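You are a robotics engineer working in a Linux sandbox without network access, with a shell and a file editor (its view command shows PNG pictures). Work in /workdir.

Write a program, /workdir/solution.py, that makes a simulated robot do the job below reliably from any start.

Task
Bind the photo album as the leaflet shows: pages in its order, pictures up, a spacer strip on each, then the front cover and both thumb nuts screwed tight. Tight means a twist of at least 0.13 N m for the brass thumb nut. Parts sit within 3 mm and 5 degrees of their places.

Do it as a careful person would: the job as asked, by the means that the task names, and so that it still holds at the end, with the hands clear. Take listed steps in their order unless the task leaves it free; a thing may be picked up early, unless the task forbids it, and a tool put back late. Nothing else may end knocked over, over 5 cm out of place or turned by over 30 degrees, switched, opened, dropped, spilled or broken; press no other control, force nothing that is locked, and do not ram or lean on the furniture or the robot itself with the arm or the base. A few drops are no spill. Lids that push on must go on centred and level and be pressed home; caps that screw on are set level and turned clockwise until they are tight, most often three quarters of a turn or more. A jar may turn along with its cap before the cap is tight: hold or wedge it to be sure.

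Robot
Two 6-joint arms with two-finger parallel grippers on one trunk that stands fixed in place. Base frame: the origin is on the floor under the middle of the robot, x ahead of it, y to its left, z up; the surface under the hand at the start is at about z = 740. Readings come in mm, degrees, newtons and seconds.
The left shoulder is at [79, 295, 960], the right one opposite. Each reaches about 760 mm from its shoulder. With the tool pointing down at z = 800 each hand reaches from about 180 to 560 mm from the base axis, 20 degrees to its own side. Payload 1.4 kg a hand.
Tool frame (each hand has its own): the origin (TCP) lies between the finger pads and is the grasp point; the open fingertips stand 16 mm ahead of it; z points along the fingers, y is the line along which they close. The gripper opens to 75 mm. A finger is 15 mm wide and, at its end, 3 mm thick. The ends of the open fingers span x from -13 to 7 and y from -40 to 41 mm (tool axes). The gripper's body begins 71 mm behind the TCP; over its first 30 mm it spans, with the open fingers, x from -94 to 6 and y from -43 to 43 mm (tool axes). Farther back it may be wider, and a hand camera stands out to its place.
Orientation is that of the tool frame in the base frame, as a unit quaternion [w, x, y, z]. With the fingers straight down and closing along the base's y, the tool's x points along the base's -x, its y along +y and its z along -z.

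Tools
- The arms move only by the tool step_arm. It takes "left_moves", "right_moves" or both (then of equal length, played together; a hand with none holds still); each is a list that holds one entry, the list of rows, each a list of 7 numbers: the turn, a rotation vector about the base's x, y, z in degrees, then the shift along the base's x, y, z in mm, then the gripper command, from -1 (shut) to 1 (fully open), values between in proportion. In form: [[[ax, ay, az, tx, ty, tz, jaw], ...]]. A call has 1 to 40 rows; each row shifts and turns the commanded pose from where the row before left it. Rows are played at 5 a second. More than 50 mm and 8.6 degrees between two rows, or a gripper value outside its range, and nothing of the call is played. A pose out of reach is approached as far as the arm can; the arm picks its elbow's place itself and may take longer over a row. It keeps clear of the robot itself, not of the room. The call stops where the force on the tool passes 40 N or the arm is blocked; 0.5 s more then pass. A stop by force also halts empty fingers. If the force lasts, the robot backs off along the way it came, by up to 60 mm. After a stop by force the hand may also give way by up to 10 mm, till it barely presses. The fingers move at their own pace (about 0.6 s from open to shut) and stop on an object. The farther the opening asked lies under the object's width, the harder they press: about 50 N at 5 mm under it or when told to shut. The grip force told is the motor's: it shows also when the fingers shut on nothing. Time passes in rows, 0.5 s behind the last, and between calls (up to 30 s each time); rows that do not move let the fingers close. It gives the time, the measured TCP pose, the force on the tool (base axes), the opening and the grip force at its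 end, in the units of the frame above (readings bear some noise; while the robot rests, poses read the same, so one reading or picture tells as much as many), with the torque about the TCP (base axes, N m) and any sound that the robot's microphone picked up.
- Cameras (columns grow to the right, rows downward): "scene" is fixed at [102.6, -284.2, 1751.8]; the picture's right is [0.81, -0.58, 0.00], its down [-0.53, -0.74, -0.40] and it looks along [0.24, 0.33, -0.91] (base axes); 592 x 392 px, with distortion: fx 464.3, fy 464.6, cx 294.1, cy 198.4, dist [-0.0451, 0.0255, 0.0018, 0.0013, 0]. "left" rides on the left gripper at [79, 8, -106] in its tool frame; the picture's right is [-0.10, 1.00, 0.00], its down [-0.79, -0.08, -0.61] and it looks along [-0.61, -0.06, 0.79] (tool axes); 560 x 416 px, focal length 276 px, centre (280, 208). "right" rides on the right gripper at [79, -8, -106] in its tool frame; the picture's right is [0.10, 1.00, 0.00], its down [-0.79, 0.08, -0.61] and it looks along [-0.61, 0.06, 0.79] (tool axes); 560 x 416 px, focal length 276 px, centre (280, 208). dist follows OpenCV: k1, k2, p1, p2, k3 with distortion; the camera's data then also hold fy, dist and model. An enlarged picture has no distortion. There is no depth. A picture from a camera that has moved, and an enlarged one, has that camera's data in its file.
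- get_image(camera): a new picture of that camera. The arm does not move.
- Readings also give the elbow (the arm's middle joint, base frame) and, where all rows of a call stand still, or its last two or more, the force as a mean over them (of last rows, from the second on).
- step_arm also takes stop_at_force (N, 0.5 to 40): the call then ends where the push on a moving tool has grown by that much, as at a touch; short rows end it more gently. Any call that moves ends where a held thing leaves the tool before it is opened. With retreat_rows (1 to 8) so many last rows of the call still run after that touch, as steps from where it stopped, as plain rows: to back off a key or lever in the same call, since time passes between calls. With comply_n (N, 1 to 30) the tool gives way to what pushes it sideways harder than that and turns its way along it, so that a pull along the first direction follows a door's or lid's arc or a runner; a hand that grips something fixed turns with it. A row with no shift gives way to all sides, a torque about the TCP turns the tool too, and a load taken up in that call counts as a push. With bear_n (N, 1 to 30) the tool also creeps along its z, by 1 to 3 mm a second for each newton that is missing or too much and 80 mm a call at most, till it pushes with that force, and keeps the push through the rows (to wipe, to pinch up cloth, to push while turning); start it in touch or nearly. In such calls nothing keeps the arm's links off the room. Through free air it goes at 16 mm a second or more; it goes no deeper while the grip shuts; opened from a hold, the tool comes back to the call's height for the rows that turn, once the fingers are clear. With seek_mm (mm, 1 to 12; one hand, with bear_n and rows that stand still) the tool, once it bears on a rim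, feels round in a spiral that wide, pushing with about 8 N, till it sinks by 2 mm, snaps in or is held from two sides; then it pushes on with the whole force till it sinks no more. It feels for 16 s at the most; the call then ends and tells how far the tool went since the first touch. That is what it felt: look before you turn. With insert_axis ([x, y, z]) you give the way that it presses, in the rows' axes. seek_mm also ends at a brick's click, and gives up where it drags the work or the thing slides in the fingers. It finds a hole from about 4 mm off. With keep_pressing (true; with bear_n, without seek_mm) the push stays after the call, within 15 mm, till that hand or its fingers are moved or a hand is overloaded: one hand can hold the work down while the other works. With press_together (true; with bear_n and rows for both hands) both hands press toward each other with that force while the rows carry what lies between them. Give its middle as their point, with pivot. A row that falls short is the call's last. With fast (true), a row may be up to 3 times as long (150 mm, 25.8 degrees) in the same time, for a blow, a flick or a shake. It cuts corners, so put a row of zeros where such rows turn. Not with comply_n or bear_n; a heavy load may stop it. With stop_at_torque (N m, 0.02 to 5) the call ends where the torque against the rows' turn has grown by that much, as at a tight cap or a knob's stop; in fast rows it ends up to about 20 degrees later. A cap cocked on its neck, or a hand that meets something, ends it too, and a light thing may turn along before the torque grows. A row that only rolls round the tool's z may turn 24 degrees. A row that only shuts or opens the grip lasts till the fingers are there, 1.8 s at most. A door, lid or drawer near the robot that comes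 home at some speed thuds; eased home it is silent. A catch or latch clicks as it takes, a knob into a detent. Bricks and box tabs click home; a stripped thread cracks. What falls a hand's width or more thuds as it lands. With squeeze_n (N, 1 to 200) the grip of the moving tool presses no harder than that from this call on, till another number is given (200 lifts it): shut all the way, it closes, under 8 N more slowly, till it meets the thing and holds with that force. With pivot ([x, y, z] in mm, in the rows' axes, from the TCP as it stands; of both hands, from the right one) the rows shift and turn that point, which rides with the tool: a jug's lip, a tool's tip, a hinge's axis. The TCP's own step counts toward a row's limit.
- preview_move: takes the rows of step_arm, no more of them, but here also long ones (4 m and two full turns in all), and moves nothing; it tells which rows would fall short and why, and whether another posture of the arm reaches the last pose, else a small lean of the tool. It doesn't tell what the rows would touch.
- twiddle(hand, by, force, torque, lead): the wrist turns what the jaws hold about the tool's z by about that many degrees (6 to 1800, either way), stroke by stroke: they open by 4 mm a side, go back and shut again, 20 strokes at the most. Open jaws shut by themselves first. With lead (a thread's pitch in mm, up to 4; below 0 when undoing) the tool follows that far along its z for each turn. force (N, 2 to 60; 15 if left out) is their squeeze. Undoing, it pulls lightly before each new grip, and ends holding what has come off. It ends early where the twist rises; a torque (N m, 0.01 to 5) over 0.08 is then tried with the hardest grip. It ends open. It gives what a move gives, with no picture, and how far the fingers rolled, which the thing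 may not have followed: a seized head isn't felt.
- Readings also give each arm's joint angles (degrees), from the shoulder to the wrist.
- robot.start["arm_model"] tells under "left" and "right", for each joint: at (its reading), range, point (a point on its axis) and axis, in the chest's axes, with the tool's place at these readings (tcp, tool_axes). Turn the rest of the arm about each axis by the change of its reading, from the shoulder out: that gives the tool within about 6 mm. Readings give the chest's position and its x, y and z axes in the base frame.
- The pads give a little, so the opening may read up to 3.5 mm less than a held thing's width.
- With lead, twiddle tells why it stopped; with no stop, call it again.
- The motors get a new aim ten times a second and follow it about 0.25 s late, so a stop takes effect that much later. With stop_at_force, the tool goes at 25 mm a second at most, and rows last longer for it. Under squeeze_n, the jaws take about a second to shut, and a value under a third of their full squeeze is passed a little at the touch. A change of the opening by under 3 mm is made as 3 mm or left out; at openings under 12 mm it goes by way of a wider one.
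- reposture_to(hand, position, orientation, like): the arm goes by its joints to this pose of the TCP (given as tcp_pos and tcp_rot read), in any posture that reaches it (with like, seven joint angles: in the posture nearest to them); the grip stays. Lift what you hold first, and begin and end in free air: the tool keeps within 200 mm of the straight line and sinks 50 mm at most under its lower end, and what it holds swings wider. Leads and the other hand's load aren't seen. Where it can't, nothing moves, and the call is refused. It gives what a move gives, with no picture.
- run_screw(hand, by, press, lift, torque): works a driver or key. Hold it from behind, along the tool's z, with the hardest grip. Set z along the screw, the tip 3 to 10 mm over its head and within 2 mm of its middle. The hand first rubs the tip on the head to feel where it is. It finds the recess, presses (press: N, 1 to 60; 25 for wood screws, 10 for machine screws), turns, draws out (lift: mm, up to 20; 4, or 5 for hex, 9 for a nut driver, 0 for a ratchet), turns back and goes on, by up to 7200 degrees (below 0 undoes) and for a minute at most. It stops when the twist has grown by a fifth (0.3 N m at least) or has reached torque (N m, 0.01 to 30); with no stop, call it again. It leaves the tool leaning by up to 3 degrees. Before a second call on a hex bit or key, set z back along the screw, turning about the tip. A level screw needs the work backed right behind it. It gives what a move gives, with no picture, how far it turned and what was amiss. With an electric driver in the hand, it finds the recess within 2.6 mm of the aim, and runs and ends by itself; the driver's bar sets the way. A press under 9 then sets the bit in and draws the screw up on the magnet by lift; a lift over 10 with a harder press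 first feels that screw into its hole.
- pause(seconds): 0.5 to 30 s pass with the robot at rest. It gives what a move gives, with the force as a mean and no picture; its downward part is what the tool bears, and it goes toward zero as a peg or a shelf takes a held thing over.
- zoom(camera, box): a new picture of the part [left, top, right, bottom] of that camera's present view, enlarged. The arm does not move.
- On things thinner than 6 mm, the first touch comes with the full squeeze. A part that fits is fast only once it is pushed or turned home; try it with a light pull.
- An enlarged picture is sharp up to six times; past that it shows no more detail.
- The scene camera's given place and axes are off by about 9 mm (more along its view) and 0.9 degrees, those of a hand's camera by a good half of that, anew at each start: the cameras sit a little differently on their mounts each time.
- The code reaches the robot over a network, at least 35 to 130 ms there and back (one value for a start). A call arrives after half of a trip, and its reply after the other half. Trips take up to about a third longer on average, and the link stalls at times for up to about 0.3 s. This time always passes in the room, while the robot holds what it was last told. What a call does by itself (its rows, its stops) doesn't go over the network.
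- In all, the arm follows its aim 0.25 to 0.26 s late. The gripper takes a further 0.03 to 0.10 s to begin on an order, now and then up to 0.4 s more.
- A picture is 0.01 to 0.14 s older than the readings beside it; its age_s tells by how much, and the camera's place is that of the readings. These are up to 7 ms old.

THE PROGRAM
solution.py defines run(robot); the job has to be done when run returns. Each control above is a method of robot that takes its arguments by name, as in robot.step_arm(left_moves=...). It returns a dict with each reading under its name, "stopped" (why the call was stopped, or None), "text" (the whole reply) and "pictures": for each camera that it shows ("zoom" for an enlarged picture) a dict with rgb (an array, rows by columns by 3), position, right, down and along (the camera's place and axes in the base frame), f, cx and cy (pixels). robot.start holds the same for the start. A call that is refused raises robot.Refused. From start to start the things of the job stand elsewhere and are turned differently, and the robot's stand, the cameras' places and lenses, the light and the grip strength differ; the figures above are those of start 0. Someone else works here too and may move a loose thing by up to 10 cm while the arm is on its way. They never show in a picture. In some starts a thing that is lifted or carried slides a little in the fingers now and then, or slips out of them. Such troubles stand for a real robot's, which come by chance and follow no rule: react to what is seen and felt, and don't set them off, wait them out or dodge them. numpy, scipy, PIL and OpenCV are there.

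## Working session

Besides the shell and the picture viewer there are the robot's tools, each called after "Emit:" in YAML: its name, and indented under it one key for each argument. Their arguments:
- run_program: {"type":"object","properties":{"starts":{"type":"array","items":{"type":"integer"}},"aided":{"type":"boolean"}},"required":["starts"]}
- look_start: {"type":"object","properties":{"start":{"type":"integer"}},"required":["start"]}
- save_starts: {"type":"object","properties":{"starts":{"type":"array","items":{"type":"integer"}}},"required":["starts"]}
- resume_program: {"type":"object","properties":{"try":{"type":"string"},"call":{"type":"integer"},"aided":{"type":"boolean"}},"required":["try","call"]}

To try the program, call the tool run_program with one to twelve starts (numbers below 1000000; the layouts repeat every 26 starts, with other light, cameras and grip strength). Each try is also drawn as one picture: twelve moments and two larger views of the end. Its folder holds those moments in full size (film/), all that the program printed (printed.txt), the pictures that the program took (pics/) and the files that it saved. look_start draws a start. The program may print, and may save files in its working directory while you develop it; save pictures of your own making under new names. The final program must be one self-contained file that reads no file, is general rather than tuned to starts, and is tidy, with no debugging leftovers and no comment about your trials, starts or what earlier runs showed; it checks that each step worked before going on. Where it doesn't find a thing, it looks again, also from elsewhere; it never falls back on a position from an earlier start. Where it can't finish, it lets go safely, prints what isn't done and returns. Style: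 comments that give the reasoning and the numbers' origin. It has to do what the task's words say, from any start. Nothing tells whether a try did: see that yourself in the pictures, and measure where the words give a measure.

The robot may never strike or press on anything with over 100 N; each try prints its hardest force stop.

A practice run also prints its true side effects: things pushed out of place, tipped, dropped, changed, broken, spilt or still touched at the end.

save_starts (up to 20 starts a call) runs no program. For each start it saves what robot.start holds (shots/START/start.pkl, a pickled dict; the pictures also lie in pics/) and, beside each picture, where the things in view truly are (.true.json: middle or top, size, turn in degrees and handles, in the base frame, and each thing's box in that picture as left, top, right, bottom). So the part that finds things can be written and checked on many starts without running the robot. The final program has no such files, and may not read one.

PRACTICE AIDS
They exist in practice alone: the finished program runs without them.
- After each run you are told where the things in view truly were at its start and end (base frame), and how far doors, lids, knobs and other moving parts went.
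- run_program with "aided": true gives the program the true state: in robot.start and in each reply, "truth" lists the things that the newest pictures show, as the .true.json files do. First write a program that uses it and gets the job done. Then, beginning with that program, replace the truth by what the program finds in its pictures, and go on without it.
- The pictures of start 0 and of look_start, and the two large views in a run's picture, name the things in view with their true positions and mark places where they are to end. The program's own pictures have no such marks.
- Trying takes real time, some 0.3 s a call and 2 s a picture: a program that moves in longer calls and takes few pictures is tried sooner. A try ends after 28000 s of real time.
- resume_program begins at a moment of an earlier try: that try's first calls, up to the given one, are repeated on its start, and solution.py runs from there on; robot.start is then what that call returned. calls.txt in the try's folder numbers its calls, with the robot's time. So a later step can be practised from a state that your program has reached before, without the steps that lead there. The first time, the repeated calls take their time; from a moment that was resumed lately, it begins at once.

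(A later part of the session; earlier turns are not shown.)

Emit:
run_program:
  starts: [86,83,80,99,97,78,81,79,82,93,88,87]

```text
start 86: the program ran to its end; ended at 2003 s after 829 calls; force stops 0; side effects: none; picture: runs/042_start86/film.png
truly, at the start (base frame, mm): pink album page middle [580.0, -315.0, 826.0], turned 90.0 degrees; brown spacer strip middle [555.0, 200.0, 760.0], turned -90.0 degrees; yellow album page middle [430.0, -246.0, 826.0], turned 90.0 degrees; brown spacer strip middle [555.0, 140.0, 760.0], turned -90.0 degrees; green album page middle [580.0, -385.0, 826.0], turned 90.0 degrees; brown spacer strip middle [555.0, 80.0, 760.0], turned -90.0 degrees; orange album page middle [580.0, -245.0, 826.0], turned 90.0 degrees; brown spacer strip middle [420.0, 205.0, 760.0], turned -90.0 degrees; purple album page middle [430.0, -316.0, 826.0], turned 90.0 degrees; brown spacer strip middle [420.0, 150.0, 760.0], turned -90.0 degrees; album front cover middle [430.0, -390.0, 826.0], turned -50.0 degrees; brass thumb nut middle [405.0, 85.0, 752.0], turned 90.0 degrees; brass thumb nut middle [405.0, 25.0, 752.0], turned 90.0 degrees
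truly, at the end (base frame, mm): pink album page middle [535.0, -54.0, 787.0], turned -90.0 degrees; brown spacer strip middle [536.0, 10.0, 798.0], turned -90.0 degrees; yellow album page middle [536.0, -54.0, 792.0], turned -90.0 degrees; brown spacer strip middle [536.0, 9.0, 807.0], turned -90.0 degrees; green album page middle [535.0, -54.0, 797.0], turned -90.0 degrees; brown spacer strip middle [536.0, 9.0, 802.0], turned -90.0 degrees; orange album page middle [536.0, -54.0, 801.0], turned -90.0 degrees; brown spacer strip middle [537.0, 10.0, 788.0], turned -90.0 degrees; purple album page middle [536.0, -55.0, 806.0], turned -90.0 degrees; brown spacer strip middle [535.0, 10.0, 793.0], turned -90.0 degrees; album front cover middle [536.0, -55.0, 810.0], turned -90.0 degrees; brass thumb nut middle [503.0, 10.0, 817.0], turned 18.0 degrees; brass thumb nut middle [569.0, 9.0, 817.0], turned 13.0 degrees

start 83: the program ran to its end; ended at 474 s after 229 calls; force stops 0; side effects: none; picture: runs/042_start83/film.png
truly, at the start (base frame, mm): pink album page middle [580.0, -266.0, 826.0], turned 90.0 degrees; brown spacer strip middle [555.0, 250.0, 760.0], turned -90.0 degrees; yellow album page middle [430.0, -196.0, 826.0], turned 90.0 degrees; brown spacer strip middle [555.0, 190.0, 760.0], turned -90.0 degrees; green album page middle [580.0, -336.0, 826.0], turned 90.0 degrees; brown spacer strip middle [555.0, 130.0, 760.0], turned -90.0 degrees; orange album page middle [580.0, -196.0, 826.0], turned 90.0 degrees; brown spacer strip middle [420.0, 255.0, 760.0], turned -90.0 degrees; purple album page middle [430.0, -266.0, 826.0], turned 90.0 degrees; brown spacer strip middle [420.0, 200.0, 760.0], turned -90.0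 degrees; album front cover middle [430.0, -340.0, 826.0], turned -50.0 degrees; brass thumb nut middle [405.0, 135.0, 752.0], turned 90.0 degrees; brass thumb nut middle [405.0, 75.0, 752.0], turned 90.0 degrees
truly, at the end (base frame, mm): pink album page middle [534.0, -5.0, 787.0], turned -90.0 degrees; brown spacer strip middle [555.0, 250.0, 760.0], turned -90.0 degrees; yellow album page middle [536.0, -4.0, 792.0], turned -89.0 degrees; brown spacer strip middle [555.0, 190.0, 760.0], turned -90.0 degrees; green album page middle [534.0, -4.0, 797.0], turned -90.0 degrees; brown spacer strip middle [535.0, 59.0, 798.0], turned -90.0 degrees; orange album page middle [669.0, 59.0, 749.0], turned 73.0 degrees; purple album page middle [430.0, -266.0, 826.0], turned 90.0 degrees; brown spacer strip middle [535.0, 60.0, 793.0], turned -90.0 degrees; album front cover middle [430.0, -340.0, 826.0], turned 83.0 degrees; brass thumb nut middle [405.0, 135.0, 752.0], turned 90.0 degrees; brass thumb nut middle [405.0, 75.0, 752.0], turned 90.0 degrees; album back cover middle [534.0, -4.0, 802.0], turned -90.0 degrees; bookbinding project board middle [505.0, -50.0, 762.0], turned -90.0 degrees; photo album leaflet middle [849.0, -10.0, 873.0], turned -96.0 degrees
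FAILED Lost('the orange page has left the fingers')

start 80: the program ran to its end; ended at 1760 s after 806 calls; force stops 0; side effects: none; picture: runs/042_start80/film.png
truly, at the start (base frame, mm): pink album page middle [580.0, -216.0, 826.0], turned 90.0 degrees; brown spacer strip middle [555.0, 300.0, 760.0], turned -90.0 degrees; yellow album page middle [430.0, -146.0, 826.0], turned 90.0 degrees; brown spacer strip middle [555.0, 240.0, 760.0], turned -90.0 degrees; green album page middle [580.0, -286.0, 826.0], turned 90.0 degrees; brown spacer strip middle [555.0, 180.0, 760.0], turned -90.0 degrees; orange album page middle [580.0, -146.0, 826.0], turned 90.0 degrees; brown spacer strip middle [420.0, 305.0, 760.0], turned -90.0 degrees; purple album page middle [430.0, -216.0, 826.0], turned 90.0 degrees; brown spacer strip middle [420.0, 250.0, 760.0], turned -90.0 degrees; album front cover middle [430.0, -290.0, 826.0], turned -50.0 degrees; brass thumb nut middle [405.0, 185.0, 752.0], turned 90.0 degrees; brass thumb nut middle [405.0, 125.0, 752.0], turned 90.0 degrees; album back cover middle [535.0, 45.0, 802.0], turned -90.0 degrees; bookbinding project board middle [505.0, 0.0, 762.0], turned -90.0 degrees; keepsake box middle [515.0, -735.0, 755.0], turned -90.0 degrees
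truly, at the end (base frame, mm): pink album page middle [535.0, 46.0, 787.0], turned -91.0 degrees; brown spacer strip middle [536.0, 109.0, 802.0], turned -90.0 degrees; yellow album page middle [536.0, 45.0, 792.0], turned -90.0 degrees; brown spacer strip middle [536.0, 109.0, 807.0], turned -90.0 degrees; green album page middle [535.0, 45.0, 797.0], turned -90.0 degrees; brown spacer strip middle [535.0, 109.0, 798.0], turned -90.0 degrees; orange album page middle [536.0, 45.0, 801.0], turned -90.0 degrees; brown spacer strip middle [535.0, 110.0, 788.0], turned -91.0 degrees; purple album page middle [535.0, 45.0, 806.0], turned -90.0 degrees; brown spacer strip middle [535.0, 109.0, 793.0], turned -90.0 degrees; album front cover middle [535.0, 45.0, 810.0], turned -90.0 degrees; brass thumb nut middle [503.0, 109.0, 817.0], turned 24.0 degrees; brass thumb nut middle [569.0, 109.0, 817.0], turned 12.0 degrees
FAILED Trouble('the left arm stopped: it cannot go as far')

start 99: the program ran to its end; ended at 1835 s after 974 calls; force stops 0; side effects: album nut1 is still touched; picture: runs/042_start99/film.png
truly, at the start (base frame, mm): pink album page middle [580.0, -166.0, 826.0], turned 90.0 degrees; brown spacer strip middle [555.0, 350.0, 760.0], turned -90.0 degrees; yellow album page middle [430.0, -96.0, 826.0], turned 90.0 degrees; brown spacer strip middle [555.0, 290.0, 760.0], turned -90.0 degrees; green album page middle [580.0, -236.0, 826.0], turned 90.0 degrees; brown spacer strip middle [555.0, 230.0, 760.0], turned -90.0 degrees; orange album page middle [580.0, -96.0, 826.0], turned 90.0 degrees; brown spacer strip middle [420.0, 355.0, 760.0], turned -90.0 degrees; purple album page middle [430.0, -166.0, 826.0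], turned 90.0 degrees; brown spacer strip middle [420.0, 300.0, 760.0], turned -90.0 degrees; album front cover middle [430.0, -240.0, 826.0], turned -50.0 degrees; brass thumb nut middle [405.0, 235.0, 752.0], turned 90.0 degrees; brass thumb nut middle [405.0, 175.0, 752.0], turned 90.0 degrees; keepsake box middle [515.0, -685.0, 755.0], turned -90.0 degrees; folded red t-shirt middle [550.0, -687.0, 775.0], turned -89.0 degrees
truly, at the end (base frame, mm): pink album page middle [531.0, 96.0, 788.0], turned -93.0 degrees; brown spacer strip middle [535.0, 160.0, 808.0], turned -92.0 degrees; yellow album page middle [532.0, 95.0, 793.0], turned -92.0 degrees; brown spacer strip middle [534.0, 160.0, 789.0], turned -93.0 degrees; green album page middle [532.0, 95.0, 798.0], turned -92.0 degrees; brown spacer strip middle [534.0, 159.0, 794.0], turned -92.0 degrees; orange album page middle [532.0, 95.0, 803.0], turned -92.0 degrees; brown spacer strip middle [535.0, 160.0, 804.0], turned -91.0 degrees; purple album page middle [533.0, 96.0, 807.0], turned -91.0 degrees; brown spacer strip middle [534.0, 159.0, 799.0], turned -92.0 degrees; album front cover middle [533.0, 96.0, 811.0], turned -92.0 degrees; brass thumb nut middle [568.0, 159.0, 817.0], turned 35.0 degrees; brass thumb nut middle [501.0, 170.0, 830.0], turned 19.0 degrees; album back cover middle [532.0, 96.0, 803.0], turned -92.0 degrees; bookbinding project board middle [505.0, 50.0, 762.0], turned -90.0 degrees; photo album leaflet middle [822.0, 79.0, 873.0], turned -83.0 degrees
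FAILED Trouble('the thumb nut is not to be seen well in the hand')

start 97: the program ran to its end; ended at 1401 s after 584 calls; force stops 0; side effects: none; picture: runs/042_start97/film.png
truly, at the start (base frame, mm): pink album page middle [530.0, -115.0, 826.0], turned 90.0 degrees; brown spacer strip middle [505.0, 400.0, 760.0], turned -90.0 degrees; yellow album page middle [380.0, -46.0, 826.0], turned 90.0 degrees; brown spacer strip middle [505.0, 340.0, 760.0], turned -90.0 degrees; green album page middle [530.0, -185.0, 826.0], turned 90.0 degrees; brown spacer strip middle [505.0, 280.0, 760.0], turned -90.0 degrees; orange album page middle [530.0, -45.0, 826.0], turned 90.0 degrees; brown spacer strip middle [370.0, 405.0, 760.0], turned -90.0 degrees; purple album page middle [380.0, -116.0, 826.0], turned 90.0 degrees; brown spacer strip middle [370.0, 350.0, 760.0], turned -90.0 degrees; album front cover middle [380.0, -190.0, 826.0], turned -50.0 degrees; brass thumb nut middle [355.0, 285.0, 752.0], turned 90.0 degrees; brass thumb nut middle [355.0, 225.0, 752.0], turned 90.0 degrees; album back cover middle [485.0, 145.0, 802.0], turned -90.0 degrees; bookbinding project board middle [455.0, 100.0, 762.0], turned -90.0 degrees; keepsake box middle [465.0, -635.0, 755.0], turned -90.0 degrees
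truly, at the end (base frame, mm): pink album page middle [484.0, 145.0, 787.0], turned -90.0 degrees; brown spacer strip middle [486.0, 208.0, 788.0], turned -91.0 degrees; yellow album page middle [485.0, 144.0, 792.0], turned -91.0 degrees; brown spacer strip middle [485.0, 208.0, 793.0], turned -91.0 degrees; green album page middle [485.0, 144.0, 797.0], turned -91.0 degrees; brown spacer strip middle [485.0, 208.0, 798.0], turned -91.0 degrees; orange album page middle [484.0, 144.0, 801.0], turned -91.0 degrees; brown spacer strip middle [485.0, 208.0, 802.0], turned -91.0 degrees; purple album page middle [484.0, 144.0, 806.0], turned -91.0 degrees; brown spacer strip middle [485.0, 209.0, 807.0], turned -91.0 degrees; album front cover middle [484.0, 145.0, 810.0], turned -91.0 degrees; brass thumb nut middle [519.0, 209.0, 817.0], turned 31.0 degrees; brass thumb nut middle [453.0, 209.0, 817.0], turned 32.0 degrees; keepsake box middle [465.0, -635.0, 755.0], turned -90.0 degrees; folded red t-shirt middle [501.0, -637.0, 775.0], turned -89.0 degrees; toy cube middle [327.0, -735.0, 761.0], turned -78.0 degrees

start 78: the program ran to its end; ended at 1452 s after 675 calls; force stops 0; side effects: none; picture: runs/042_start78/film.png
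truly, at the start (base frame, mm): pink album page middle [480.0, -216.0, 826.0], turned 90.0 degrees; brown spacer strip middle [455.0, 300.0, 760.0], turned -90.0 degrees; yellow album page middle [330.0, -146.0, 826.0], turned 90.0 degrees; brown spacer strip middle [455.0, 240.0, 760.0], turned -90.0 degrees; green album page middle [480.0, -286.0, 826.0], turned 90.0 degrees; brown spacer strip middle [455.0, 180.0, 760.0], turned -90.0 degrees; orange album page middle [480.0, -146.0, 826.0], turned 90.0 degrees; brown spacer strip middle [320.0, 305.0, 760.0], turned -90.0 degrees; purple album page middle [330.0, -216.0, 826.0], turned 90.0 degrees; brown spacer strip middle [320.0, 250.0, 760.0], turned -90.0 degrees; album front cover middle [330.0, -290.0, 826.0], turned -51.0 degrees; brass thumb nut middle [304.0, 193.0, 752.0], turned 75.0 degrees; brass thumb nut middle [293.0, 138.0, 752.0], turned -109.0 degrees; album back cover middle [435.0, 45.0, 802.0], turned -90.0 degrees; bookbinding project board middle [405.0, 0.0, 762.0], turned -90.0 degrees; keepsake box middle [415.0, -735.0, 755.0], turned -90.0 degrees
truly, at the end (base frame, mm): pink album page middle [435.0, 44.0, 787.0], turned -90.0 degrees; brown spacer strip middle [435.0, 108.0, 798.0], turned -91.0 degrees; yellow album page middle [435.0, 45.0, 792.0], turned -91.0 degrees; brown spacer strip middle [435.0, 109.0, 807.0], turned -91.0 degrees; green album page middle [435.0, 44.0, 797.0], turned -91.0 degrees; brown spacer strip middle [435.0, 108.0, 802.0], turned -91.0 degrees; orange album page middle [435.0, 44.0, 801.0], turned -91.0 degrees; brown spacer strip middle [436.0, 108.0, 788.0], turned -91.0 degrees; purple album page middle [435.0, 44.0, 806.0], turned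 -91.0 degrees; brown spacer strip middle [435.0, 108.0, 793.0], turned -91.0 degrees; album front cover middle [435.0, 45.0, 810.0], turned -90.0 degrees; brass thumb nut middle [403.0, 109.0, 817.0], turned 37.0 degrees; brass thumb nut middle [469.0, 108.0, 817.0], turned -146.0 degrees; folded red t-shirt middle [450.0, -737.0, 775.0], turned -89.0 degrees; keepsake box middle [415.0, -735.0, 755.0], turned -90.0 degrees; folded green t-shirt middle [458.0, -736.0, 754.0], turned -91.0 degrees

start 81: the program ran to its end; ended at 1346 s after 559 calls; force stops 0; side effects: none; picture: runs/042_start81/film.png
truly, at the start (base frame, mm): pink album page middle [480.0, -166.0, 826.0], turned 90.0 degrees; brown spacer strip middle [455.0, 350.0, 760.0], turned -90.0 degrees; yellow album page middle [330.0, -96.0, 826.0], turned 90.0 degrees; brown spacer strip middle [455.0, 290.0, 760.0], turned -90.0 degrees; green album page middle [480.0, -236.0, 826.0], turned 90.0 degrees; brown spacer strip middle [455.0, 230.0, 760.0], turned -90.0 degrees; orange album page middle [480.0, -96.0, 826.0], turned 90.0 degrees; brown spacer strip middle [320.0, 355.0, 760.0], turned -90.0 degrees; purple album page middle [330.0, -166.0, 826.0], turned 90.0 degrees; brown spacer strip middle [320.0, 300.0, 760.0], turned -90.0 degrees; album front cover middle [330.0, -240.0, 826.0], turned -49.0 degrees; brass thumb nut middle [305.0, 235.0, 752.0], turned 90.0 degrees; brass thumb nut middle [318.0, 161.0, 752.0], turned -104.0 degrees; album back cover middle [435.0, 95.0, 802.0], turned -90.0 degrees; bookbinding project board middle [405.0, 50.0, 762.0], turned -90.0 degrees; folded red t-shirt middle [450.0, -687.0, 775.0], turned -89.0 degrees
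truly, at the end (base frame, mm): pink album page middle [435.0, 94.0, 787.0], turned -91.0 degrees; brown spacer strip middle [435.0, 158.0, 802.0], turned -91.0 degrees; yellow album page middle [434.0, 94.0, 792.0], turned -91.0 degrees; brown spacer strip middle [436.0, 159.0, 807.0], turned -91.0 degrees; green album page middle [435.0, 94.0, 797.0], turned -91.0 degrees; brown spacer strip middle [435.0, 158.0, 798.0], turned -91.0 degrees; orange album page middle [434.0, 94.0, 801.0], turned -91.0 degrees; brown spacer strip middle [436.0, 158.0, 788.0], turned -91.0 degrees; purple album page middle [434.0, 94.0, 806.0], turned -91.0 degrees; brown spacer strip middle [436.0, 158.0, 793.0], turned -91.0 degrees; album front cover middle [434.0, 95.0, 810.0], turned -91.0 degrees; brass thumb nut middle [469.0, 158.0, 817.0], turned 6.0 degrees; brass thumb nut middle [402.0, 159.0, 817.0], turned -180.0 degrees; folded red t-shirt middle [450.0, -687.0, 775.0], turned -89.0 degrees; keepsake box middle [415.0, -685.0, 755.0], turned -90.0 degrees; folded green t-shirt middle [458.0, -686.0, 754.0], turned -91.0 degrees

start 79: the program ran to its end; ended at 234 s after 140 calls; force stops 0; side effects: album spacer3 is still touched; picture: runs/042_start79/film.png
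truly, at the start (base frame, mm): pink album page middle [530.0, -266.0, 826.0], turned 90.0 degrees; brown spacer strip middle [505.0, 250.0, 760.0], turned -90.0 degrees; yellow album page middle [380.0, -196.0, 826.0], turned 90.0 degrees; brown spacer strip middle [505.0, 190.0, 760.0], turned -90.0 degrees; green album page middle [530.0, -336.0, 826.0], turned 90.0 degrees; brown spacer strip middle [505.0, 130.0, 760.0], turned -90.0 degrees; orange album page middle [530.0, -196.0, 826.0], turned 90.0 degrees; brown spacer strip middle [370.0, 255.0, 760.0], turned -90.0 degrees; purple album page middle [380.0, -266.0, 826.0], turned 90.0 degrees; brown spacer strip middle [370.0, 200.0, 760.0], turned -90.0 degrees; album front cover middle [380.0, -340.0, 826.0], turned -50.0 degrees; brass thumb nut middle [355.0, 135.0, 752.0], turned 90.0 degrees; brass thumb nut middle [355.0, 75.0, 752.0], turned 90.0 degrees; album back cover middle [485.0, -5.0, 802.0], turned -90.0 degrees; bookbinding project board middle [455.0, -50.0, 762.0], turned -90.0 degrees
truly, at the end (base frame, mm): pink album page middle [484.0, -6.0, 787.0], turned -90.0 degrees; brown spacer strip middle [505.0, 250.0, 760.0], turned -90.0 degrees; yellow album page middle [380.0, -196.0, 826.0], turned 90.0 degrees; brown spacer strip middle [505.0, 190.0, 760.0], turned -90.0 degrees; green album page middle [530.0, -336.0, 826.0], turned 90.0 degrees; brown spacer strip middle [505.0, 130.0, 760.0], turned -90.0 degrees; brown spacer strip middle [484.0, 58.0, 845.0], turned -91.0 degrees; brown spacer strip middle [370.0, 200.0, 760.0], turned -90.0 degrees; album front cover middle [380.0, -340.0, 826.0], turned -31.0 degrees; brass thumb nut middle [355.0, 135.0, 752.0],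 turned 90.0 degrees; brass thumb nut middle [355.0, 75.0, 752.0], turned 90.0 degrees; album back cover middle [485.0, -6.0, 802.0], turned -90.0 degrees; bookbinding project board middle [455.0, -50.0, 762.0], turned -90.0 degrees; photo album leaflet middle [769.0, -90.0, 873.0], turned -97.0 degrees
FAILED Trouble('the spacer strip is not to be seen well in the hand')

start 82: the program ran to its end; ended at 1223 s after 722 calls; force stops 0; side effects: none; picture: runs/042_start82/film.png
truly, at the start (base frame, mm): pink album page middle [530.0, -215.0, 826.0], turned 90.0 degrees; brown spacer strip middle [505.0, 300.0, 760.0], turned -90.0 degrees; yellow album page middle [380.0, -146.0, 826.0], turned 90.0 degrees; brown spacer strip middle [505.0, 240.0, 760.0], turned -90.0 degrees; green album page middle [530.0, -285.0, 826.0], turned 90.0 degrees; brown spacer strip middle [505.0, 180.0, 760.0], turned -90.0 degrees; orange album page middle [530.0, -145.0, 826.0], turned 90.0 degrees; brown spacer strip middle [370.0, 305.0, 760.0], turned -90.0 degrees; purple album page middle [380.0, -216.0, 826.0], turned 90.0 degrees; brown spacer strip middle [370.0, 250.0, 760.0], turned -90.0 degrees; album front cover middle [380.0, -290.0, 826.0], turned -48.0 degrees; brass thumb nut middle [355.0, 185.0, 752.0], turned 90.0 degrees; brass thumb nut middle [373.0, 125.0, 752.0], turned 110.0 degrees; album back cover middle [485.0, 45.0, 802.0], turned -90.0 degrees; bookbinding project board middle [455.0, 0.0, 762.0], turned -90.0 degrees; keepsake box middle [465.0, -735.0, 755.0], turned -90.0 degrees
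truly, at the end (base frame, mm): pink album page middle [485.0, 44.0, 787.0], turned -90.0 degrees; yellow album page middle [485.0, 44.0, 792.0], turned -90.0 degrees; green album page middle [486.0, 45.0, 796.0], turned -90.0 degrees; orange album page middle [486.0, 45.0, 801.0], turned -90.0 degrees; purple album page middle [486.0, 45.0, 806.0], turned -90.0 degrees; album front cover middle [486.0, 46.0, 810.0], turned -90.0 degrees; brass thumb nut middle [578.0, 64.0, 757.0], turned 82.0 degrees; brass thumb nut middle [518.0, 109.0, 823.0], turned 112.0 degrees; album back cover middle [485.0, 45.0, 802.0], turned -90.0 degrees; bookbinding project board middle [455.0, 0.0, 762.0], turned -90.0 degrees; photo album leaflet middle [799.0, 33.0, 873.0], turned -89.0 degrees; keepsake box middle [465.0, -735.0, 755.0], turned -90.0 degrees; folded red t-shirt middle [501.0, -737.0, 775.0], turned -89.0 degrees
FAILED Trouble('no further thumb nut is to be found')

start 93: the program ran to its end; ended at 1503 s after 618 calls; force stops 0; side effects: none; picture: runs/042_start93/film.png
truly, at the start (base frame, mm): pink album page middle [530.0, -165.0, 826.0], turned 90.0 degrees; brown spacer strip middle [505.0, 350.0, 760.0], turned -90.0 degrees; yellow album page middle [380.0, -96.0, 826.0], turned 90.0 degrees; brown spacer strip middle [505.0, 290.0, 760.0], turned -90.0 degrees; green album page middle [530.0, -235.0, 826.0], turned 90.0 degrees; brown spacer strip middle [505.0, 230.0, 760.0], turned -90.0 degrees; orange album page middle [530.0, -95.0, 826.0], turned 90.0 degrees; brown spacer strip middle [370.0, 355.0, 760.0], turned -90.0 degrees; purple album page middle [380.0, -166.0, 826.0], turned 90.0 degrees; brown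 spacer strip middle [370.0, 300.0, 760.0], turned -90.0 degrees; album front cover middle [380.0, -240.0, 826.0], turned -50.0 degrees; brass thumb nut middle [355.0, 235.0, 752.0], turned 90.0 degrees; brass thumb nut middle [355.0, 175.0, 752.0], turned 90.0 degrees; album back cover middle [485.0, 95.0, 802.0], turned -90.0 degrees; bookbinding project board middle [455.0, 50.0, 762.0], turned -90.0 degrees; keepsake box middle [465.0, -685.0, 755.0], turned -90.0 degrees
truly, at the end (base frame, mm): pink album page middle [485.0, 94.0, 787.0], turned -90.0 degrees; brown spacer strip middle [486.0, 159.0, 807.0], turned -90.0 degrees; yellow album page middle [485.0, 95.0, 792.0], turned -90.0 degrees; brown spacer strip middle [485.0, 158.0, 788.0], turned -90.0 degrees; green album page middle [485.0, 95.0, 797.0], turned -91.0 degrees; brown spacer strip middle [486.0, 159.0, 793.0], turned -90.0 degrees; orange album page middle [484.0, 94.0, 801.0], turned -91.0 degrees; brown spacer strip middle [485.0, 158.0, 802.0], turned -91.0 degrees; purple album page middle [484.0, 94.0, 806.0], turned -91.0 degrees; brown spacer strip middle [485.0, 158.0, 798.0], turned -91.0 degrees; album front cover middle [486.0, 95.0, 810.0], turned -90.0 degrees; brass thumb nut middle [519.0, 159.0, 817.0], turned 23.0 degrees; brass thumb nut middle [453.0, 159.0, 817.0], turned 23.0 degrees; keepsake box middle [465.0, -685.0, 755.0], turned -90.0 degrees; folded red t-shirt middle [501.0, -687.0, 775.0], turned -89.0 degrees; toy cube middle [327.0, -785.0, 761.0], turned -78.0 degrees

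start 88: the program ran to its end; ended at 1594 s after 814 calls; force stops 0; side effects: none; picture: runs/042_start88/film.png
truly, at the start (base frame, mm): pink album page middle [580.0, -215.0, 826.0], turned 90.0 degrees; brown spacer strip middle [555.0, 300.0, 760.0], turned -90.0 degrees; yellow album page middle [430.0, -146.0, 826.0], turned 90.0 degrees; brown spacer strip middle [555.0, 240.0, 760.0], turned -90.0 degrees; green album page middle [580.0, -285.0, 826.0], turned 90.0 degrees; brown spacer strip middle [555.0, 180.0, 760.0], turned -90.0 degrees; orange album page middle [580.0, -145.0, 826.0], turned 90.0 degrees; brown spacer strip middle [420.0, 305.0, 760.0], turned -90.0 degrees; purple album page middle [430.0, -216.0, 826.0], turned 90.0 degrees; brown spacer strip middle [420.0, 250.0, 760.0], turned -90.0 degrees; album front cover middle [430.0, -290.0, 826.0], turned -50.0 degrees; brass thumb nut middle [405.0, 185.0, 752.0], turned 90.0 degrees; brass thumb nut middle [405.0, 125.0, 752.0], turned 90.0 degrees; album back cover middle [535.0, 45.0, 802.0], turned -90.0 degrees; bookbinding project board middle [505.0, 0.0, 762.0], turned -90.0 degrees
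truly, at the end (base frame, mm): pink album page middle [532.0, 47.0, 789.0], turned -94.0 degrees; brown spacer strip middle [536.0, 110.0, 799.0], turned -94.0 degrees; yellow album page middle [531.0, 48.0, 794.0], turned -94.0 degrees; brown spacer strip middle [537.0, 111.0, 809.0], turned -93.0 degrees; green album page middle [532.0, 47.0, 798.0], turned -94.0 degrees; brown spacer strip middle [536.0, 111.0, 804.0], turned -94.0 degrees; orange album page middle [532.0, 47.0, 803.0], turned -94.0 degrees; brown spacer strip middle [536.0, 110.0, 790.0], turned -94.0 degrees; purple album page middle [532.0, 47.0, 808.0], turned -94.0 degrees; brown spacer strip middle [536.0, 110.0, 794.0], turned -94.0 degrees; album front cover middle [534.0, 47.0, 812.0], turned -93.0 degrees; brass thumb nut middle [504.0, 113.0, 826.0], turned 83.0 degrees; brass thumb nut middle [570.0, 109.0, 818.0], turned 44.0 degrees; album back cover middle [532.0, 47.0, 804.0], turned -94.0 degrees; bookbinding project board middle [505.0, -1.0, 762.0], turned -90.0 degrees; photo album leaflet middle [818.0, -74.0, 873.0], turned -84.0 degrees
FAILED Trouble('no further thumb nut is to be found')

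start 87: the program ran to its end; ended at 1216 s after 581 calls; force stops 0; side effects: album nut0 is still touched; picture: runs/042_start87/film.png
truly, at the start (base frame, mm): pink album page middle [480.0, -216.0, 826.0], turned 90.0 degrees; brown spacer strip middle [455.0, 300.0, 760.0], turned -90.0 degrees; yellow album page middle [330.0, -146.0, 826.0], turned 90.0 degrees; brown spacer strip middle [455.0, 240.0, 760.0], turned -90.0 degrees; green album page middle [480.0, -286.0, 826.0], turned 90.0 degrees; brown spacer strip middle [455.0, 180.0, 760.0], turned -90.0 degrees; orange album page middle [480.0, -146.0, 826.0], turned 90.0 degrees; brown spacer strip middle [320.0, 305.0, 760.0], turned -90.0 degrees; purple album page middle [330.0, -216.0, 826.0], turned 90.0 degrees; brown spacer strip middle [320.0, 250.0, 760.0], turned -90.0 degrees; album front cover middle [330.0, -290.0, 826.0], turned -51.0 degrees; brass thumb nut middle [296.0, 196.0, 752.0], turned -143.0 degrees; brass thumb nut middle [305.0, 125.0, 752.0], turned 90.0 degrees; keepsake box middle [415.0, -735.0, 755.0], turned -90.0 degrees; folded red t-shirt middle [450.0, -737.0, 775.0], turned -89.0 degrees; folded green t-shirt middle [458.0, -736.0, 754.0], turned -91.0 degrees
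truly, at the end (base frame, mm): pink album page middle [436.0, 45.0, 787.0], turned -90.0 degrees; brown spacer strip middle [435.0, 108.0, 802.0], turned -90.0 degrees; yellow album page middle [436.0, 45.0, 792.0], turned -90.0 degrees; brown spacer strip middle [436.0, 108.0, 807.0], turned -90.0 degrees; green album page middle [436.0, 45.0, 797.0], turned -90.0 degrees; brown spacer strip middle [436.0, 108.0, 798.0], turned -90.0 degrees; orange album page middle [435.0, 44.0, 801.0], turned -90.0 degrees; brown spacer strip middle [436.0, 109.0, 788.0], turned -90.0 degrees; purple album page middle [435.0, 44.0, 806.0], turned -90.0 degrees; brown spacer strip middle [435.0, 108.0, 793.0], turned -90.0 degrees; album front cover middle [436.0, 44.0, 810.0], turned -90.0 degrees; brass thumb nut middle [410.0, 116.0, 847.0], turned -118.0 degrees; brass thumb nut middle [469.0, 108.0, 817.0], turned 45.0 degrees; album back cover middle [435.0, 44.0, 802.0], turned -90.0 degrees; bookbinding project board middle [405.0, 0.0, 762.0], turned -90.0 degrees; photo album leaflet middle [740.0, 83.0, 873.0], turned -105.0 degrees
FAILED Trouble('the thumb nut is not to be seen well in the hand')
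```

```bash
cd /workdir; sed -i "s/-e '^Looking'/-e '^Looking' -e 'Trying again'/; s/-e 'seated \[1-9\][^']*' //; s/-e '^!'/-e '! '/" dev/R; dev/R 042
```

```text
#### 042_start78 14 steps, calls: 50 29 51 18 34 18 25 18 40 17 40 17 93 209 14 
 seen [.74 .59 .78 .56] 2 seen [.56 .76 .74 .75] 5 seen [.78 .59 .9 .55] 6Trying again, as the spacer strip is not to be seen well in the hand.
 seen [.54 .79 .78 .87] 2 seen [.57 .83 .67 .73] 5 seen [.56 .83 .9 .84] 6Trying again, as the spacer strip is not to be seen well in the hand.
! short ['stopped in row 9 (left hand): the held thing left the tool; the commanded pose is now the measured one']
tight [.16 .11 .19 .21 .35 .34] .07
tight [-.01 .03 . .01 .03 .02 .01 .06 .08 .13 .26 .28 .31] .05
tight [.21 .2 .23] .07
DONE
#### 042_start79 2 steps, calls: 50 18 
 seen [.6 .8 .86 .84] 2 seen [.63 .76 .73 .77] 5 in hand [.12 .36 5.73] seen [.51 .79 .81 .87] 1.0 seen [.47 .69 .8 .7] 3.0 seen [.58 .7 .81 .7] 6Tryi
 seen [.55 .45 .81 .66] 2 seen [.7 .47 .84 .64] 5 seen [.69 .39 .83 .54] 6Trying again, as the spacer strip is not to be seen well in the hand.
lib.Trouble: the spacer strip is not to be seen well in the hand
#### 042_start80 14 steps, calls: 50 18 34 26 46 18 49 18 43 17 43 21 185 217 20 
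tight [.31 .22 .38] .08
Trying again, as the thumb nut does not go onto the posts.
tight [.17 .27 .35 .27] .07
tight [.02 .05 .21 .19 .17 .17 .37 .3 .27] .08
! short ['left hand out of reach, approached as far as the arm can: row 13 (row 13: joint 4 at its end (1 is at the shoulder); short by 5.0 mm and 1.0
lib.Trouble: the left arm stopped: it cannot go as far
#### 042_start81 14 steps, calls: 50 18 28 18 28 23 34 20 40 23 40 19 109 90 17 
! board slid [-5.55 -1.86 .19 -.05 .08 .09]
! board slid [5.94 3.2 -.02 -.07 -.12 .]
tight [.26 .24 .36] .06
tight [.2 .33 .37] .05
tight [.18 .36 .17 .22 .39 .4] .06
DONE
#### 042_start82 12 steps, calls: 50 18 37 20 46 21 40 18 40 19 43 19 
Trying again, as the thumb nut does not go onto the posts.
Trying again, as the thumb nut does not go onto the posts.
! short ['stopped in row 8 (left hand): the held thing left the tool; the commanded pose is now the measured one']
Looking again, as the thumb nut has left the fingers.
Looking again, as the thumb nut is not on its post.
lib.Lost: the thumb nut is not on its post
lib.Trouble: no further thumb nut is to be found
#### 042_start83 7 steps, calls: 50 31 43 18 28 18 31 
! short ['stopped in row 18 (right hand): the held thing left the tool; the commanded pose is now the measured one']
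lib.Lost: the orange page has left the fingers
#### 042_start86 14 steps, calls: 50 18 25 22 40 20 40 18 43 21 52 17 308 130 23 
Trying again, as the thumb nut does not go onto the posts.
tight [.22 .26 .17 .2 .23 .23 .18 .19 .17 .18 .13 .3 .38 .12 .1 .04 .12 .28 .23 .22] .09
tight [.1 .19 .3 .36 .38] .07
tight [.28 .34 .17 .16 .35 .19 .17 .28 .16 .22 .21 .25] .09
DONE
#### 042_start87 13 steps, calls: 52 22 40 18 31 19 28 18 46 19 40 24 91 
! short ['stopped in row 9 (left hand): the held thing left the tool; the commanded pose is now the measured one']
tight [.19 .29 .29 .2] .07
 seen [.55 .74 .15 .84] 1.0 seen [.56 .72 .12 .84] 3.0 seen [.57 .76 .44 .83] 6Trying again, as the thumb nut is not to be seen well in the hand.
 seen [.6 .57 .08 .75] 1.0 seen [.56 .56 .2 .7] 3.0 seen [.59 .55 .09 .76] 6Trying again, as the thumb nut is not to be seen well in the hand.
 seen [.8 .54 .45 .69] 2 seen [.81 .53 .52 .7] 5! board slid [-8.62 -3.11 -1.47 .39 -.41 -.92]
 seen [.74 .58 .4 .32] 6Trying again, as the thumb nut is not to be seen well in the hand.
lib.Trouble: the thumb nut is not to be seen well in the hand
#### 042_start88 13 steps, calls: 50 30 34 20 37 20 28 18 84 17 40 17 129 
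 seen [.58 .82 .8 .47] 1.0 seen [.71 .59 .44 .49] 3.0 seen [.65 .6 .36 .55] 6Trying again, as the spacer strip is not to be seen well in the hand.
 seen [.55 .51 .55 .53] 2 seen [.61 .48 .58 .55] 5 seen [.63 .47 .56 .57] 6Trying again, as the spacer strip is not to be seen well in the hand.
tight [.16 .23 .38 .32] .07
Trying again, as the thumb nut does not go onto the posts.
 seen [.84 .59 .89 .87] 1.0 seen [.89 .52 .68 .68] 3.0 seen [.52 .64 .86 .79] 6Trying again, as the thumb nut is not to be seen well in the hand.
! short ['stopped in row 4 (left hand): the held thing left the tool; the commanded pose is now the measured one']
Looking again, as the thumb nut has left the fingers.
lib.Lost: the thumb nut has left the fingers
lib.Trouble: no further thumb nut is to be found
#### 042_start93 14 steps, calls: 51 20 31 18 37 24 31 18 43 21 40 23 112 131 16 
tight [.13 .16 .23 .19 .21 .28 .32] .06
tight [.17 .24 .3 .37] .05
tight [.15 .35 .42 .31] .06
tight [.17 .19 .31 .36 .32] .06
DONE
#### 042_start97 14 steps, calls: 50 20 25 22 34 18 31 23 55 19 40 17 126 88 14 
tight [.16 .14 .34 .29 .39] .06
tight [.24 .39 .31] .04
tight [.22 .34 .32] .06
DONE
#### 042_start99 13 steps, calls: 51 20 62 20 37 24 40 20 40 21 43 17 125 
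tight [.23 .27 .32] .08
Looking again, as the thumb nut is no longer where it was.
Trying again, as the thumb nut does not go onto the posts.
 seen [.59 .87 .77 .86] 1.0 seen [.52 .74 .57 .78] 3.0 seen [.52 .65 .64 .75] 6Trying again, as the thumb nut is not to be seen well in the hand.
Trying again, as the thumb nut does not go onto the posts.
Looking again, as the thumb nut is not on its post.
Looking again, as the thumb nut is no longer where it was.
Trying again, as the thumb nut does not go onto the posts.
 seen [.71 .44 .2 .58] 2 seen [.86 .48 .21 .59] 5 seen [.66 .47 .25 .59] 6Trying again, as the thumb nut is not to be seen well in the hand.
 seen [.85 .55 .62 .38] 2 seen [.88 .54 .23 .67] 5 seen [.86 .54 .29 .66] 6Trying again, as the thumb nut is not to be seen well in the hand.
lib.Trouble: the thumb nut is not to be seen well in the hand
```

```bash
cd /workdir; for s in 78 80 81 82 86 87 88 93 97 99; do echo -n "$s: "; dev/L 042_start$s | awk '/^== /{printf " %s:",$2} / miss /&&!/grip/{printf "m"} / down \[/{printf "D"} / sink \[/{printf "k"} /hangs/{printf "H"}' | cut -c1-260; echo; done; dev/L 042_start82 | awk '/^== 11/{f=1} f' | sed -E 's/ seen \[([^]]*)\] [0-9.]+/ (\1)/g' | head -50
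```

```text
78:  0:mDDDDmD 1:mDk 2:mD 3:mDkkkk 4:mD 5:mDk 6:mD 7:mDkkkkkk 8:mD 9:mDkkkkkk 10:mD 11:mD 12:mmmmDDDDmDDDDmmDDDDmDDDDmDmDDDDmDmmD 13:

80:  0:mD 1:mDkkkk 2:mmmmD 3:mmmDDkkkkk 4:mD 5:mmmmmmDDkkk 6:mD 7:mDDkkkkkk 8:mD 9:mmDkkkkkk 10:mmmD 11:mmmmmDmmmmmmmmDDDDmDDD 12:mmDDmmDDDDmmmDDDDmmmmmmmmmmmmmmmmmmD 13:

81:  0:mD 1:mmDk 2:mD 3:mmDk 4:mmmD 5:mDkkkk 6:mmD 7:mDkkkkkk 8:mmmmD 9:mDkkkkkk 10:mmD 11:mmmD 12:mD 13:

82:  0:mD 1:mmDkkkk 2:mmD 3:mmmmDkkkkk 4:mmD 5:mmmDkkkk 6:mD 7:mDkkkkkk 8:mmD 9:mmDkkkkkk 10:mmD 11:mmmmmmmDDDDmmDDmmDDDDmDmDDDDmmmmmmDDDDmDDDmDDDDmmDmDDmDDmmmmDDDDmmmDmmmmmmmmD

86:  0:mD 1:mDk 2:mmmD 3:mmmmDDkk 4:mmD 5:mmDDDkkk 6:mD 7:mDDkkkkkk 8:mmmD 9:mmmmmDkkkkkk 10:mD 11:mDmmDDmmmDDDmmmmmDDmmDmDDmDDDDmmmDmmDmmDmmmD 12:mD 13:

87:  0:mmmD 1:mmmmDkkk 2:mD 3:mmmDk 4:mD 5:mmDk 6:mD 7:mmmDkkkkkk 8:mmD 9:mDkkkkkk 10:mmmmD 11:mD 12:mmmmDmmmDDDDmmmmm

88:  0:mmmmmmmD 1:mmmDk 2:mmD 3:mmmmDDk 4:mmD 5:mmDk 6:mD 7:mmDDDDmmmDk 8:mD 9:mDkkkkkk 10:mD 11:mD 12:mmmmDDDDmmmmDmmDmDmDmmDmDDDDmmmmmmmmmmmmDDDDmmDDDDmmmmDDDDmDmDmDmDm

93:  0:mmD 1:mmmDk 2:mD 3:mmmmDkk 4:mmmmD 5:mmmDk 6:mD 7:mmmmmDkkk 8:mmmD 9:mDkkkkkk 10:mmmD 11:mmmD 12:mmDmmmmD 13:

97:  0:mmD 1:mDk 2:mmmD 3:mmmDkk 4:mD 5:mmmDk 6:mmmD 7:mmmmmmDkkkkkk 8:mmD 9:mDkkkkkk 10:mD 11:mmmDmmD 12:mD 13:

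99:  0:mmD 1:mmmmmmmDDDkkkk 2:mD 3:mmmDkkk 4:mmmmD 5:mmmDkkkk 6:mmD 7:mmmmDkkk 8:mmmD 9:mmDkkkkkk 10:mD 11:mmmDDD 12:mmDmmDDDDmmDDDDmmmmDDDDmmmDDDDmmDmDmmmDDmmmmDDmmmmmmmDmDmmDDDDmmDDmmmmmmmmDDDmmmDDDmmDDDDmmDm

== 11 the farther thumb nut 371
 grip miss [.83 -.94 3.2]
 grip miss [.11 -.5 .04]
opening thumb nut 20.7
watch [.97 .55 .77] [.45 62.88 785.] -.05 [63. -179. 164.]
 (.91 .94 .52 .71) in hand [-1.46 -.18 14.86] (.87 .89 .64 .69) miss [-.31 -1.63 -1.17 .3 .27 .4]
 (.82 .88 .69 .71) miss [-.41 1.61 .46 -.17 -.22 -.29]
 (.85 .85 .57 .76) miss [-.08 -.94 . .13 -.23 .07]
 (.9 .86 .64 .73) miss [-1.18 -.5 -1.78 .21 .52 .15]
 (.85 .84 .61 .78) miss [1.11 .54 2.68 .09 -.04 -.16]
 (.87 .85 .59 .77) miss [-.86 1.03 -1.14 -.13 -.09 .06]
 (.88 .86 .61 .77) miss [-.01 -.58 -1.51 .34 .29 .34]
 (.9 .86 .65 .81) down [-.52 -.25 -3.] [-.48] [-.7 .8 1.3]
 (.9 .86 .63 .83) down [-.53 -.2 -2.96] [-.44] [.2 .1 2.2]
 (.91 .85 .67 .88) down [-.58 -.12 -2.97] [-.4] [-1.9 .3 1.2]
 (.91 .85 .62 .87) down [-.6 -.11 -2.93] [-.4] [-1.1 .9 2.4]
 (.88 .83 .15 .44) miss [1.05 .9 2.35 .07 .92 -.28]
 (.9 .81 .16 .38) miss [.23 -.2 1.21 .44 .68 -.03]
 (.8 .85 .19 .41) down [1.4 -.04 4.09] [.67] [-1.6 .9 3.1]
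 (.66 .85 .25 .49) down [2.24 -.35 3.52] [.82] [1.9 -.4 6.3]
 (.68 .89 .17 .51) miss [-.9 .16 -1.54 -.27 1.77 -.09]
 (.67 .89 .2 .56) miss [-.13 -.19 -.95 .04 .96 -.07]
 (.7 .87 .31 .57) down [-.45 1.16 -1.5] [.78] [-2.6 .9 3.6]
 (.72 .89 .24 .56) down [-.37 .77 -1.19] [.48] [-2.5 1.7 1.4]
 (.74 .88 .31 .63) down [-.58 1.2 -1.35] [.75] [-3.2 1.2 2.5]
 (.77 .89 .43 .64) down [-.66 1.23 -1.72] [.73] [-3.3 1.9 4.1]
 (.68 .89 .48 .68) miss [.72 1.13 .25 .1 .34 -.63]
 (.78 .87 .46 .62) down [2.55 .09 2.26] [1.35] [1.1 1. 5.6]
 (.67 .9 .3 .68) miss [-.2 .78 1.03 .27 1.5 -.03]
 (.77 .9 .41 .69) down [-.76 1.33 -1.92] [.77] [-5.2 1.9 2.6]
 (.77 .9 .31 .66) down [-.52 .87 -1.52] [.49] [-3. 2.5 2.8]
 (.88 .89 .39 .67) down [-.63 .96 -1.74] [.52] [-3.1 2.2 3.5]
 (.9 .87 .48 .7) down [-.63 .99 -1.88] [.54] [-4.2 1.7 3.7]
 (.9 .87 .15 .46) miss [-3. -. -3.83 .51 -.45 -.37]
 (.88 .88 .23 .46) miss [3.31 .01 2.75 .22 -.24 .41]
 (.74 .88 .34 .53) miss [-1.21 -.32 -.66 .06 .1 -.25]
Trying again, as the thumb nut does not go onto the posts.
watch [.89 .73 .78] [-1.66 64.57 785.] -.27 [-17. -189. 188.]
 (.91 .84 .34 .8) in hand [-1.32 -.08 15.1] (.88 .86 .44 .83) miss [1.23 .74 1.45 .29 -.51 .21]
 (.88 .87 .56 .84) miss [1.26 -.87 2.33 .3 -.1 .13]
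 (.85 .86 .53 .83) miss [.92 -.1 .86 . -.01 -.19]
 (.91 .73 .51 .82) down [-.06 .67 -1.56] [.55] [.4 1.1 3.1]
 (.91 .72 .51 .83) down [-.16 .71 -1.5] [.53] [-.4 1.9 3.3]
 (.91 .74 .49 .85) down [-.25 .75 -1.44] [.52] [. .4 3.4]
 (.91 .79 .49 .88) down [-.32 .77 -1.33] [.5] [. .4 3.3]
 (.84 .78 .31 .32) miss [.01 .16 .49 .05 .59 -.01]
 (.88 .86 .35 .62) down [.53 .41 3.13] [.63] [-1.9 2. 3.2]
 (.9 .88 .29 .83) down [1.14 .28 3.08] [.82] [-1.3 1. 4.2]
 (.81 .88 .37 .88) down [2.4 .29 2.75] [1.46] [-.2 1.1 4.8]
 (.84 .87 .48 .85) miss [-.34 .31 -.66 -.09 1.59 .07]
```

```bash
cd /workdir; for s in 78 80 82 97; do dev/L 042_start$s | awk '/^== /{k=$2} k%2==1 && k<10 {if(match($0,/in hand \[[^]]*\]/))printf "\n%s %s",k,substr($0,RSTART+8,RLENGTH-8); if(match($0,/(down|sink) \[[^ ]* [^ ]* [^ ]*/))printf " %s]",substr($0,RSTART+4,RLENGTH-4)}'; done; echo; for s in 78 86 87 88 99; do echo "## $s"; dev/L 042_start$s | awk '/^== 1[12]/{f=1;printf "\n==";n=0} f&&n<14{ if(match($0,/ miss \[[^ ]* [^ ]* [^ ]*/)&&!/grip/){m=substr($0,RSTART+7,RLENGTH-7);d=0}; if(match($0,/ down \[[^]]*/)){if(!d){printf "\n m(%s) a%s",m,$4};d=1;n++;printf " %s]",substr($0,RSTART+6,RLENGTH-6)}}'; echo; done
```

```text
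1 [-4.52 -.21 11.12]  [.23 -.1 -3.59]  [.7 -.27 -13.97]
3 [-1.85 -.18 12.3]  [-.86 -.42 -4.76]  [-.1 -.58 -10.19]  [.34 -.44 -10.79]  [.41 -.14 -11.37]  [-.63 .77 -13.92]
5 [-1.8 -.23 11.58]  [-.16 -.41 -5.13]  [-.56 -.32 -12.11]
7 [-4.26 -.16 9.08]  [-.69 -.11 -4.71]  [.18 -.43 -11.07]  [.54 .08 -11.38]  [.45 .18 -11.9]  [.18 .5 -12.91]  [.22 .51 -13.15]  [.07 .51 -13.38]
9 [-2.91 -.11 11.37]  [-.09 . -3.7]  [.43 -.66 -10.04]  [.4 -.59 -10.21]  [.27 -.47 -10.48]  [.23 -.33 -10.67]  [.23 -.24 -10.87]  [.16 .33 -10.96]
1 [-3.35 -.14 10.05]  [.1 -.34 -5.52]  [1.39 -.88 -9.37]  [1.12 -.8 -9.42]  [1.07 -.67 -9.64]  [-.24 .4 -16.04]
3 [-2.09 -.17 11.45]  [.94 -.73 -3.24]  [-.26 -.06 -8.68]  [-.18 -.04 -9.44]  [2.7 -.64 -8.76]  [1.66 -1.1 -9.15]  [2.43 -1.15 -9.09]  [-1.41 .16 -14.61]
5 [-4.83 -.19 6.91]  [1.39 -1.25 -.05]  [-.65 -.11 -7.]  [.51 -.35 -9.5]  [1. -.07 -10.25]  [-.61 .75 -14.2]
7 [-4.12 -.08 7.58]  [.35 -.5 -2.19]  [-.49 -.24 -4.6]  [.37 -.49 -9.98]  [.3 -.26 -10.39]  [.46 -.24 -10.25]  [. -.03 -10.9]  [.23 -.07 -10.67]  [.12 .42 -10.8]
9 [-4.01 -.08 9.75]  [-.13 -.08 -5.16]  [.51 -.42 -7.66]  [.41 -.46 -7.69]  [.15 -.39 -7.92]  [.19 -.32 -8.04]  [.06 -.19 -8.37]  [.46 -.09 -8.43]
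1 [-4.27 -.35 11.28]  [-1.33 -.94 -2.96]  [-.27 -1.11 -10.63]  [.15 -.64 -14.73]  [.76 .64 -15.99]  [.04 .65 -19.86]
3 [-2.44 -.24 12.12]  [-.9 -.83 -3.46]  [1. -.93 -9.63]  [1. -1. -9.64]  [1. -.83 -9.74]  [.89 -.61 -9.73]  [-.7 .49 -14.55]
5 [-5.02 -.24 9.43]  [-.24 -.58 -4.83]  [.59 -.66 -10.99]  [.66 -.59 -11.31]  [.68 -.36 -12.03]  [-.67 .62 -16.43]
7 [-3.37 -.18 7.98]  [-.93 -.12 -4.75]  [-.25 -.22 -10.5]  [.73 .32 -10.71]  [.65 .23 -10.66]  [.56 .34 -10.83]  [.34 .17 -11.15]  [.21 .13 -11.44]
9 [-5.89 -.12 9.65]  [-.73 .19 -5.13]  [-.77 .32 -7.59]  [-.74 .46 -7.73]  [-.65 .43 -7.65]  [-.62 .39 -7.53]  [-.4 .24 -7.21]  [.53 -.47 -6.58]
1 [-1.9 -.16 11.09]  [-.03 -.29 -4.]  [.08 -.31 -12.04]
3 [-4.7 -.11 10.27]  [.08 -.74 -3.47]  [. -.69 -9.49]  [-.54 .95 -12.59]
5 [-1.17 -.23 7.18]  [-.31 -.25 -4.61]  [.3 -.45 -13.86]
7 [-3.14 -.05 9.52]  [-.71 .21 -2.71]  [.81 .16 -9.18]  [.91 .12 -9.13]  [.68 .1 -9.16]  [.37 .05 -9.25]  [-.25 .1 -9.31]  [-1.05 .13 -9.26]
9 [-3.01 -.08 11.27]  [-.63 -.21 -5.58]  [.32 -.39 -9.79]  [.32 -.36 -9.91]  [.3 -.31 -10.06]  [.29 -.12 -10.45]  [.24 .06 -10.63]  [.09 .3 -10.84]
## 78

==
 m(.25 .12 .15) a.92 [-.01 .23 -4.7]
==
 m(-.08 .03 .) a.86 [.46 -.88 -.68] [.64 -1.04 -.97] [.78 -1.12 -1.12] [.82 -1.1 -1.19]
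 m(.69 -.83 1.) a.82 [-.42 -1.05 -1.36] [-.16 -1.2 -1.35] [.34 -.87 .49] [.19 -.73 1.19]
 m(.68 -.05 1.38) a.79 [.56 -.66 .9] [.44 -.56 1.14] [.29 -.43 1.46] [.3 -1.29 -1.17]
 m(-.75 -.1 1.92) a.85 [-.13 .07 1.83] [-.05 .04 1.99]
## 86

==
 m(.36 -.12 2.15) a.89 [2.06 -1.74 .33]
 m(-.27 -.21 -2.64) a.93 [.94 -.94 .07] [2.43 -2.01 -.18]
 m(.39 -.35 -.16) a.9 [.14 -1.02 -.49] [.37 -1. -.74] [-.65 3.02 -4.13]
 m(-.3 -.9 -.9) a.6 [.54 -.71 -1.19] [.96 -1.64 -.67]
 m(-.18 1.2 2.04) a.69 [2.39 -1.87 -.43]
 m(.57 -1.11 -.81) a.64 [.81 -1.52 -.72] [1.36 -2.13 -.52]
 m(-.71 .52 .1) a.7 [-.16 .68 -1.55] [.02 .68 -1.51] [-.14 1.37 -2.19]
==
 m(-.19 .57 -.08) a.59 [-1.08 1.06 -4.77]
## 87

==
 m(.09 .63 -1.37) a.86 [-.09 .47 -4.26]
==
 m(.23 -.58 .24) a.54 [.64 -5.77 2.81]
 m(.22 .04 .16) a.81 [.38 .55 3.59] [.4 -.69 3.87] [.91 -1.05 3.8] [2.94 -1.65 5.12]
## 88

==
 m(-.42 -.1 3.36) a.94 [-.05 .22 -4.42]
==
 m(-.38 -.37 .21) a.74 [-1.19 -.73 -2.98] [-1.35 -.64 -2.67] [-1.37 -.58 -2.57] [-1.43 -.52 -2.48]
 m(-.47 .64 -1.21) a.41 [-2.31 .99 -.41]
 m(-.29 .53 -1.2) a.39 [-2.72 1.23 -.81]
 m(-.34 -.17 -.13) a.4 [-2.64 1.4 -1.05]
 m(-.78 -.05 -.58) a.44 [-2.48 1.16 -.38]
 m(-.75 .15 -.64) a.49 [-2.67 1.04 -.04]
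 m(-.65 -.52 -.58) a.42 [-.95 .29 -2.16] [-.58 .38 -2.08] [-.4 .43 -2.1] [-.32 .52 -2.03]
 m(-.34 .24 .34) a.46 [.4 1.43 -.58]
## 99

==
 m(.2 -.1 -1.89) a.73 [.25 .08 -3.32] [.2 .03 -3.49] [.27 .26 -4.77]
==
 m(-.37 -.07 -1.62) a.7 [-1.65 1.13 -1.02]
 m(-.31 .08 1.38) a.78 [.52 .05 2.01] [.6 .12 1.96] [.79 .07 1.78] [.86 .1 1.74]
 m(.43 -.55 .64) a.79 [.73 -.76 1.94] [.99 -.8 1.9] [1.15 -.86 1.94] [1.45 -.92 1.79]
 m(-.73 -.61 -1.71) a.81 [.13 -.41 1.9] [.39 -.49 1.73] [.61 -.52 1.66] [.82 -.6 1.63]
 m(.72 .42 .99) a.85 [.16 -.34 .45]
```

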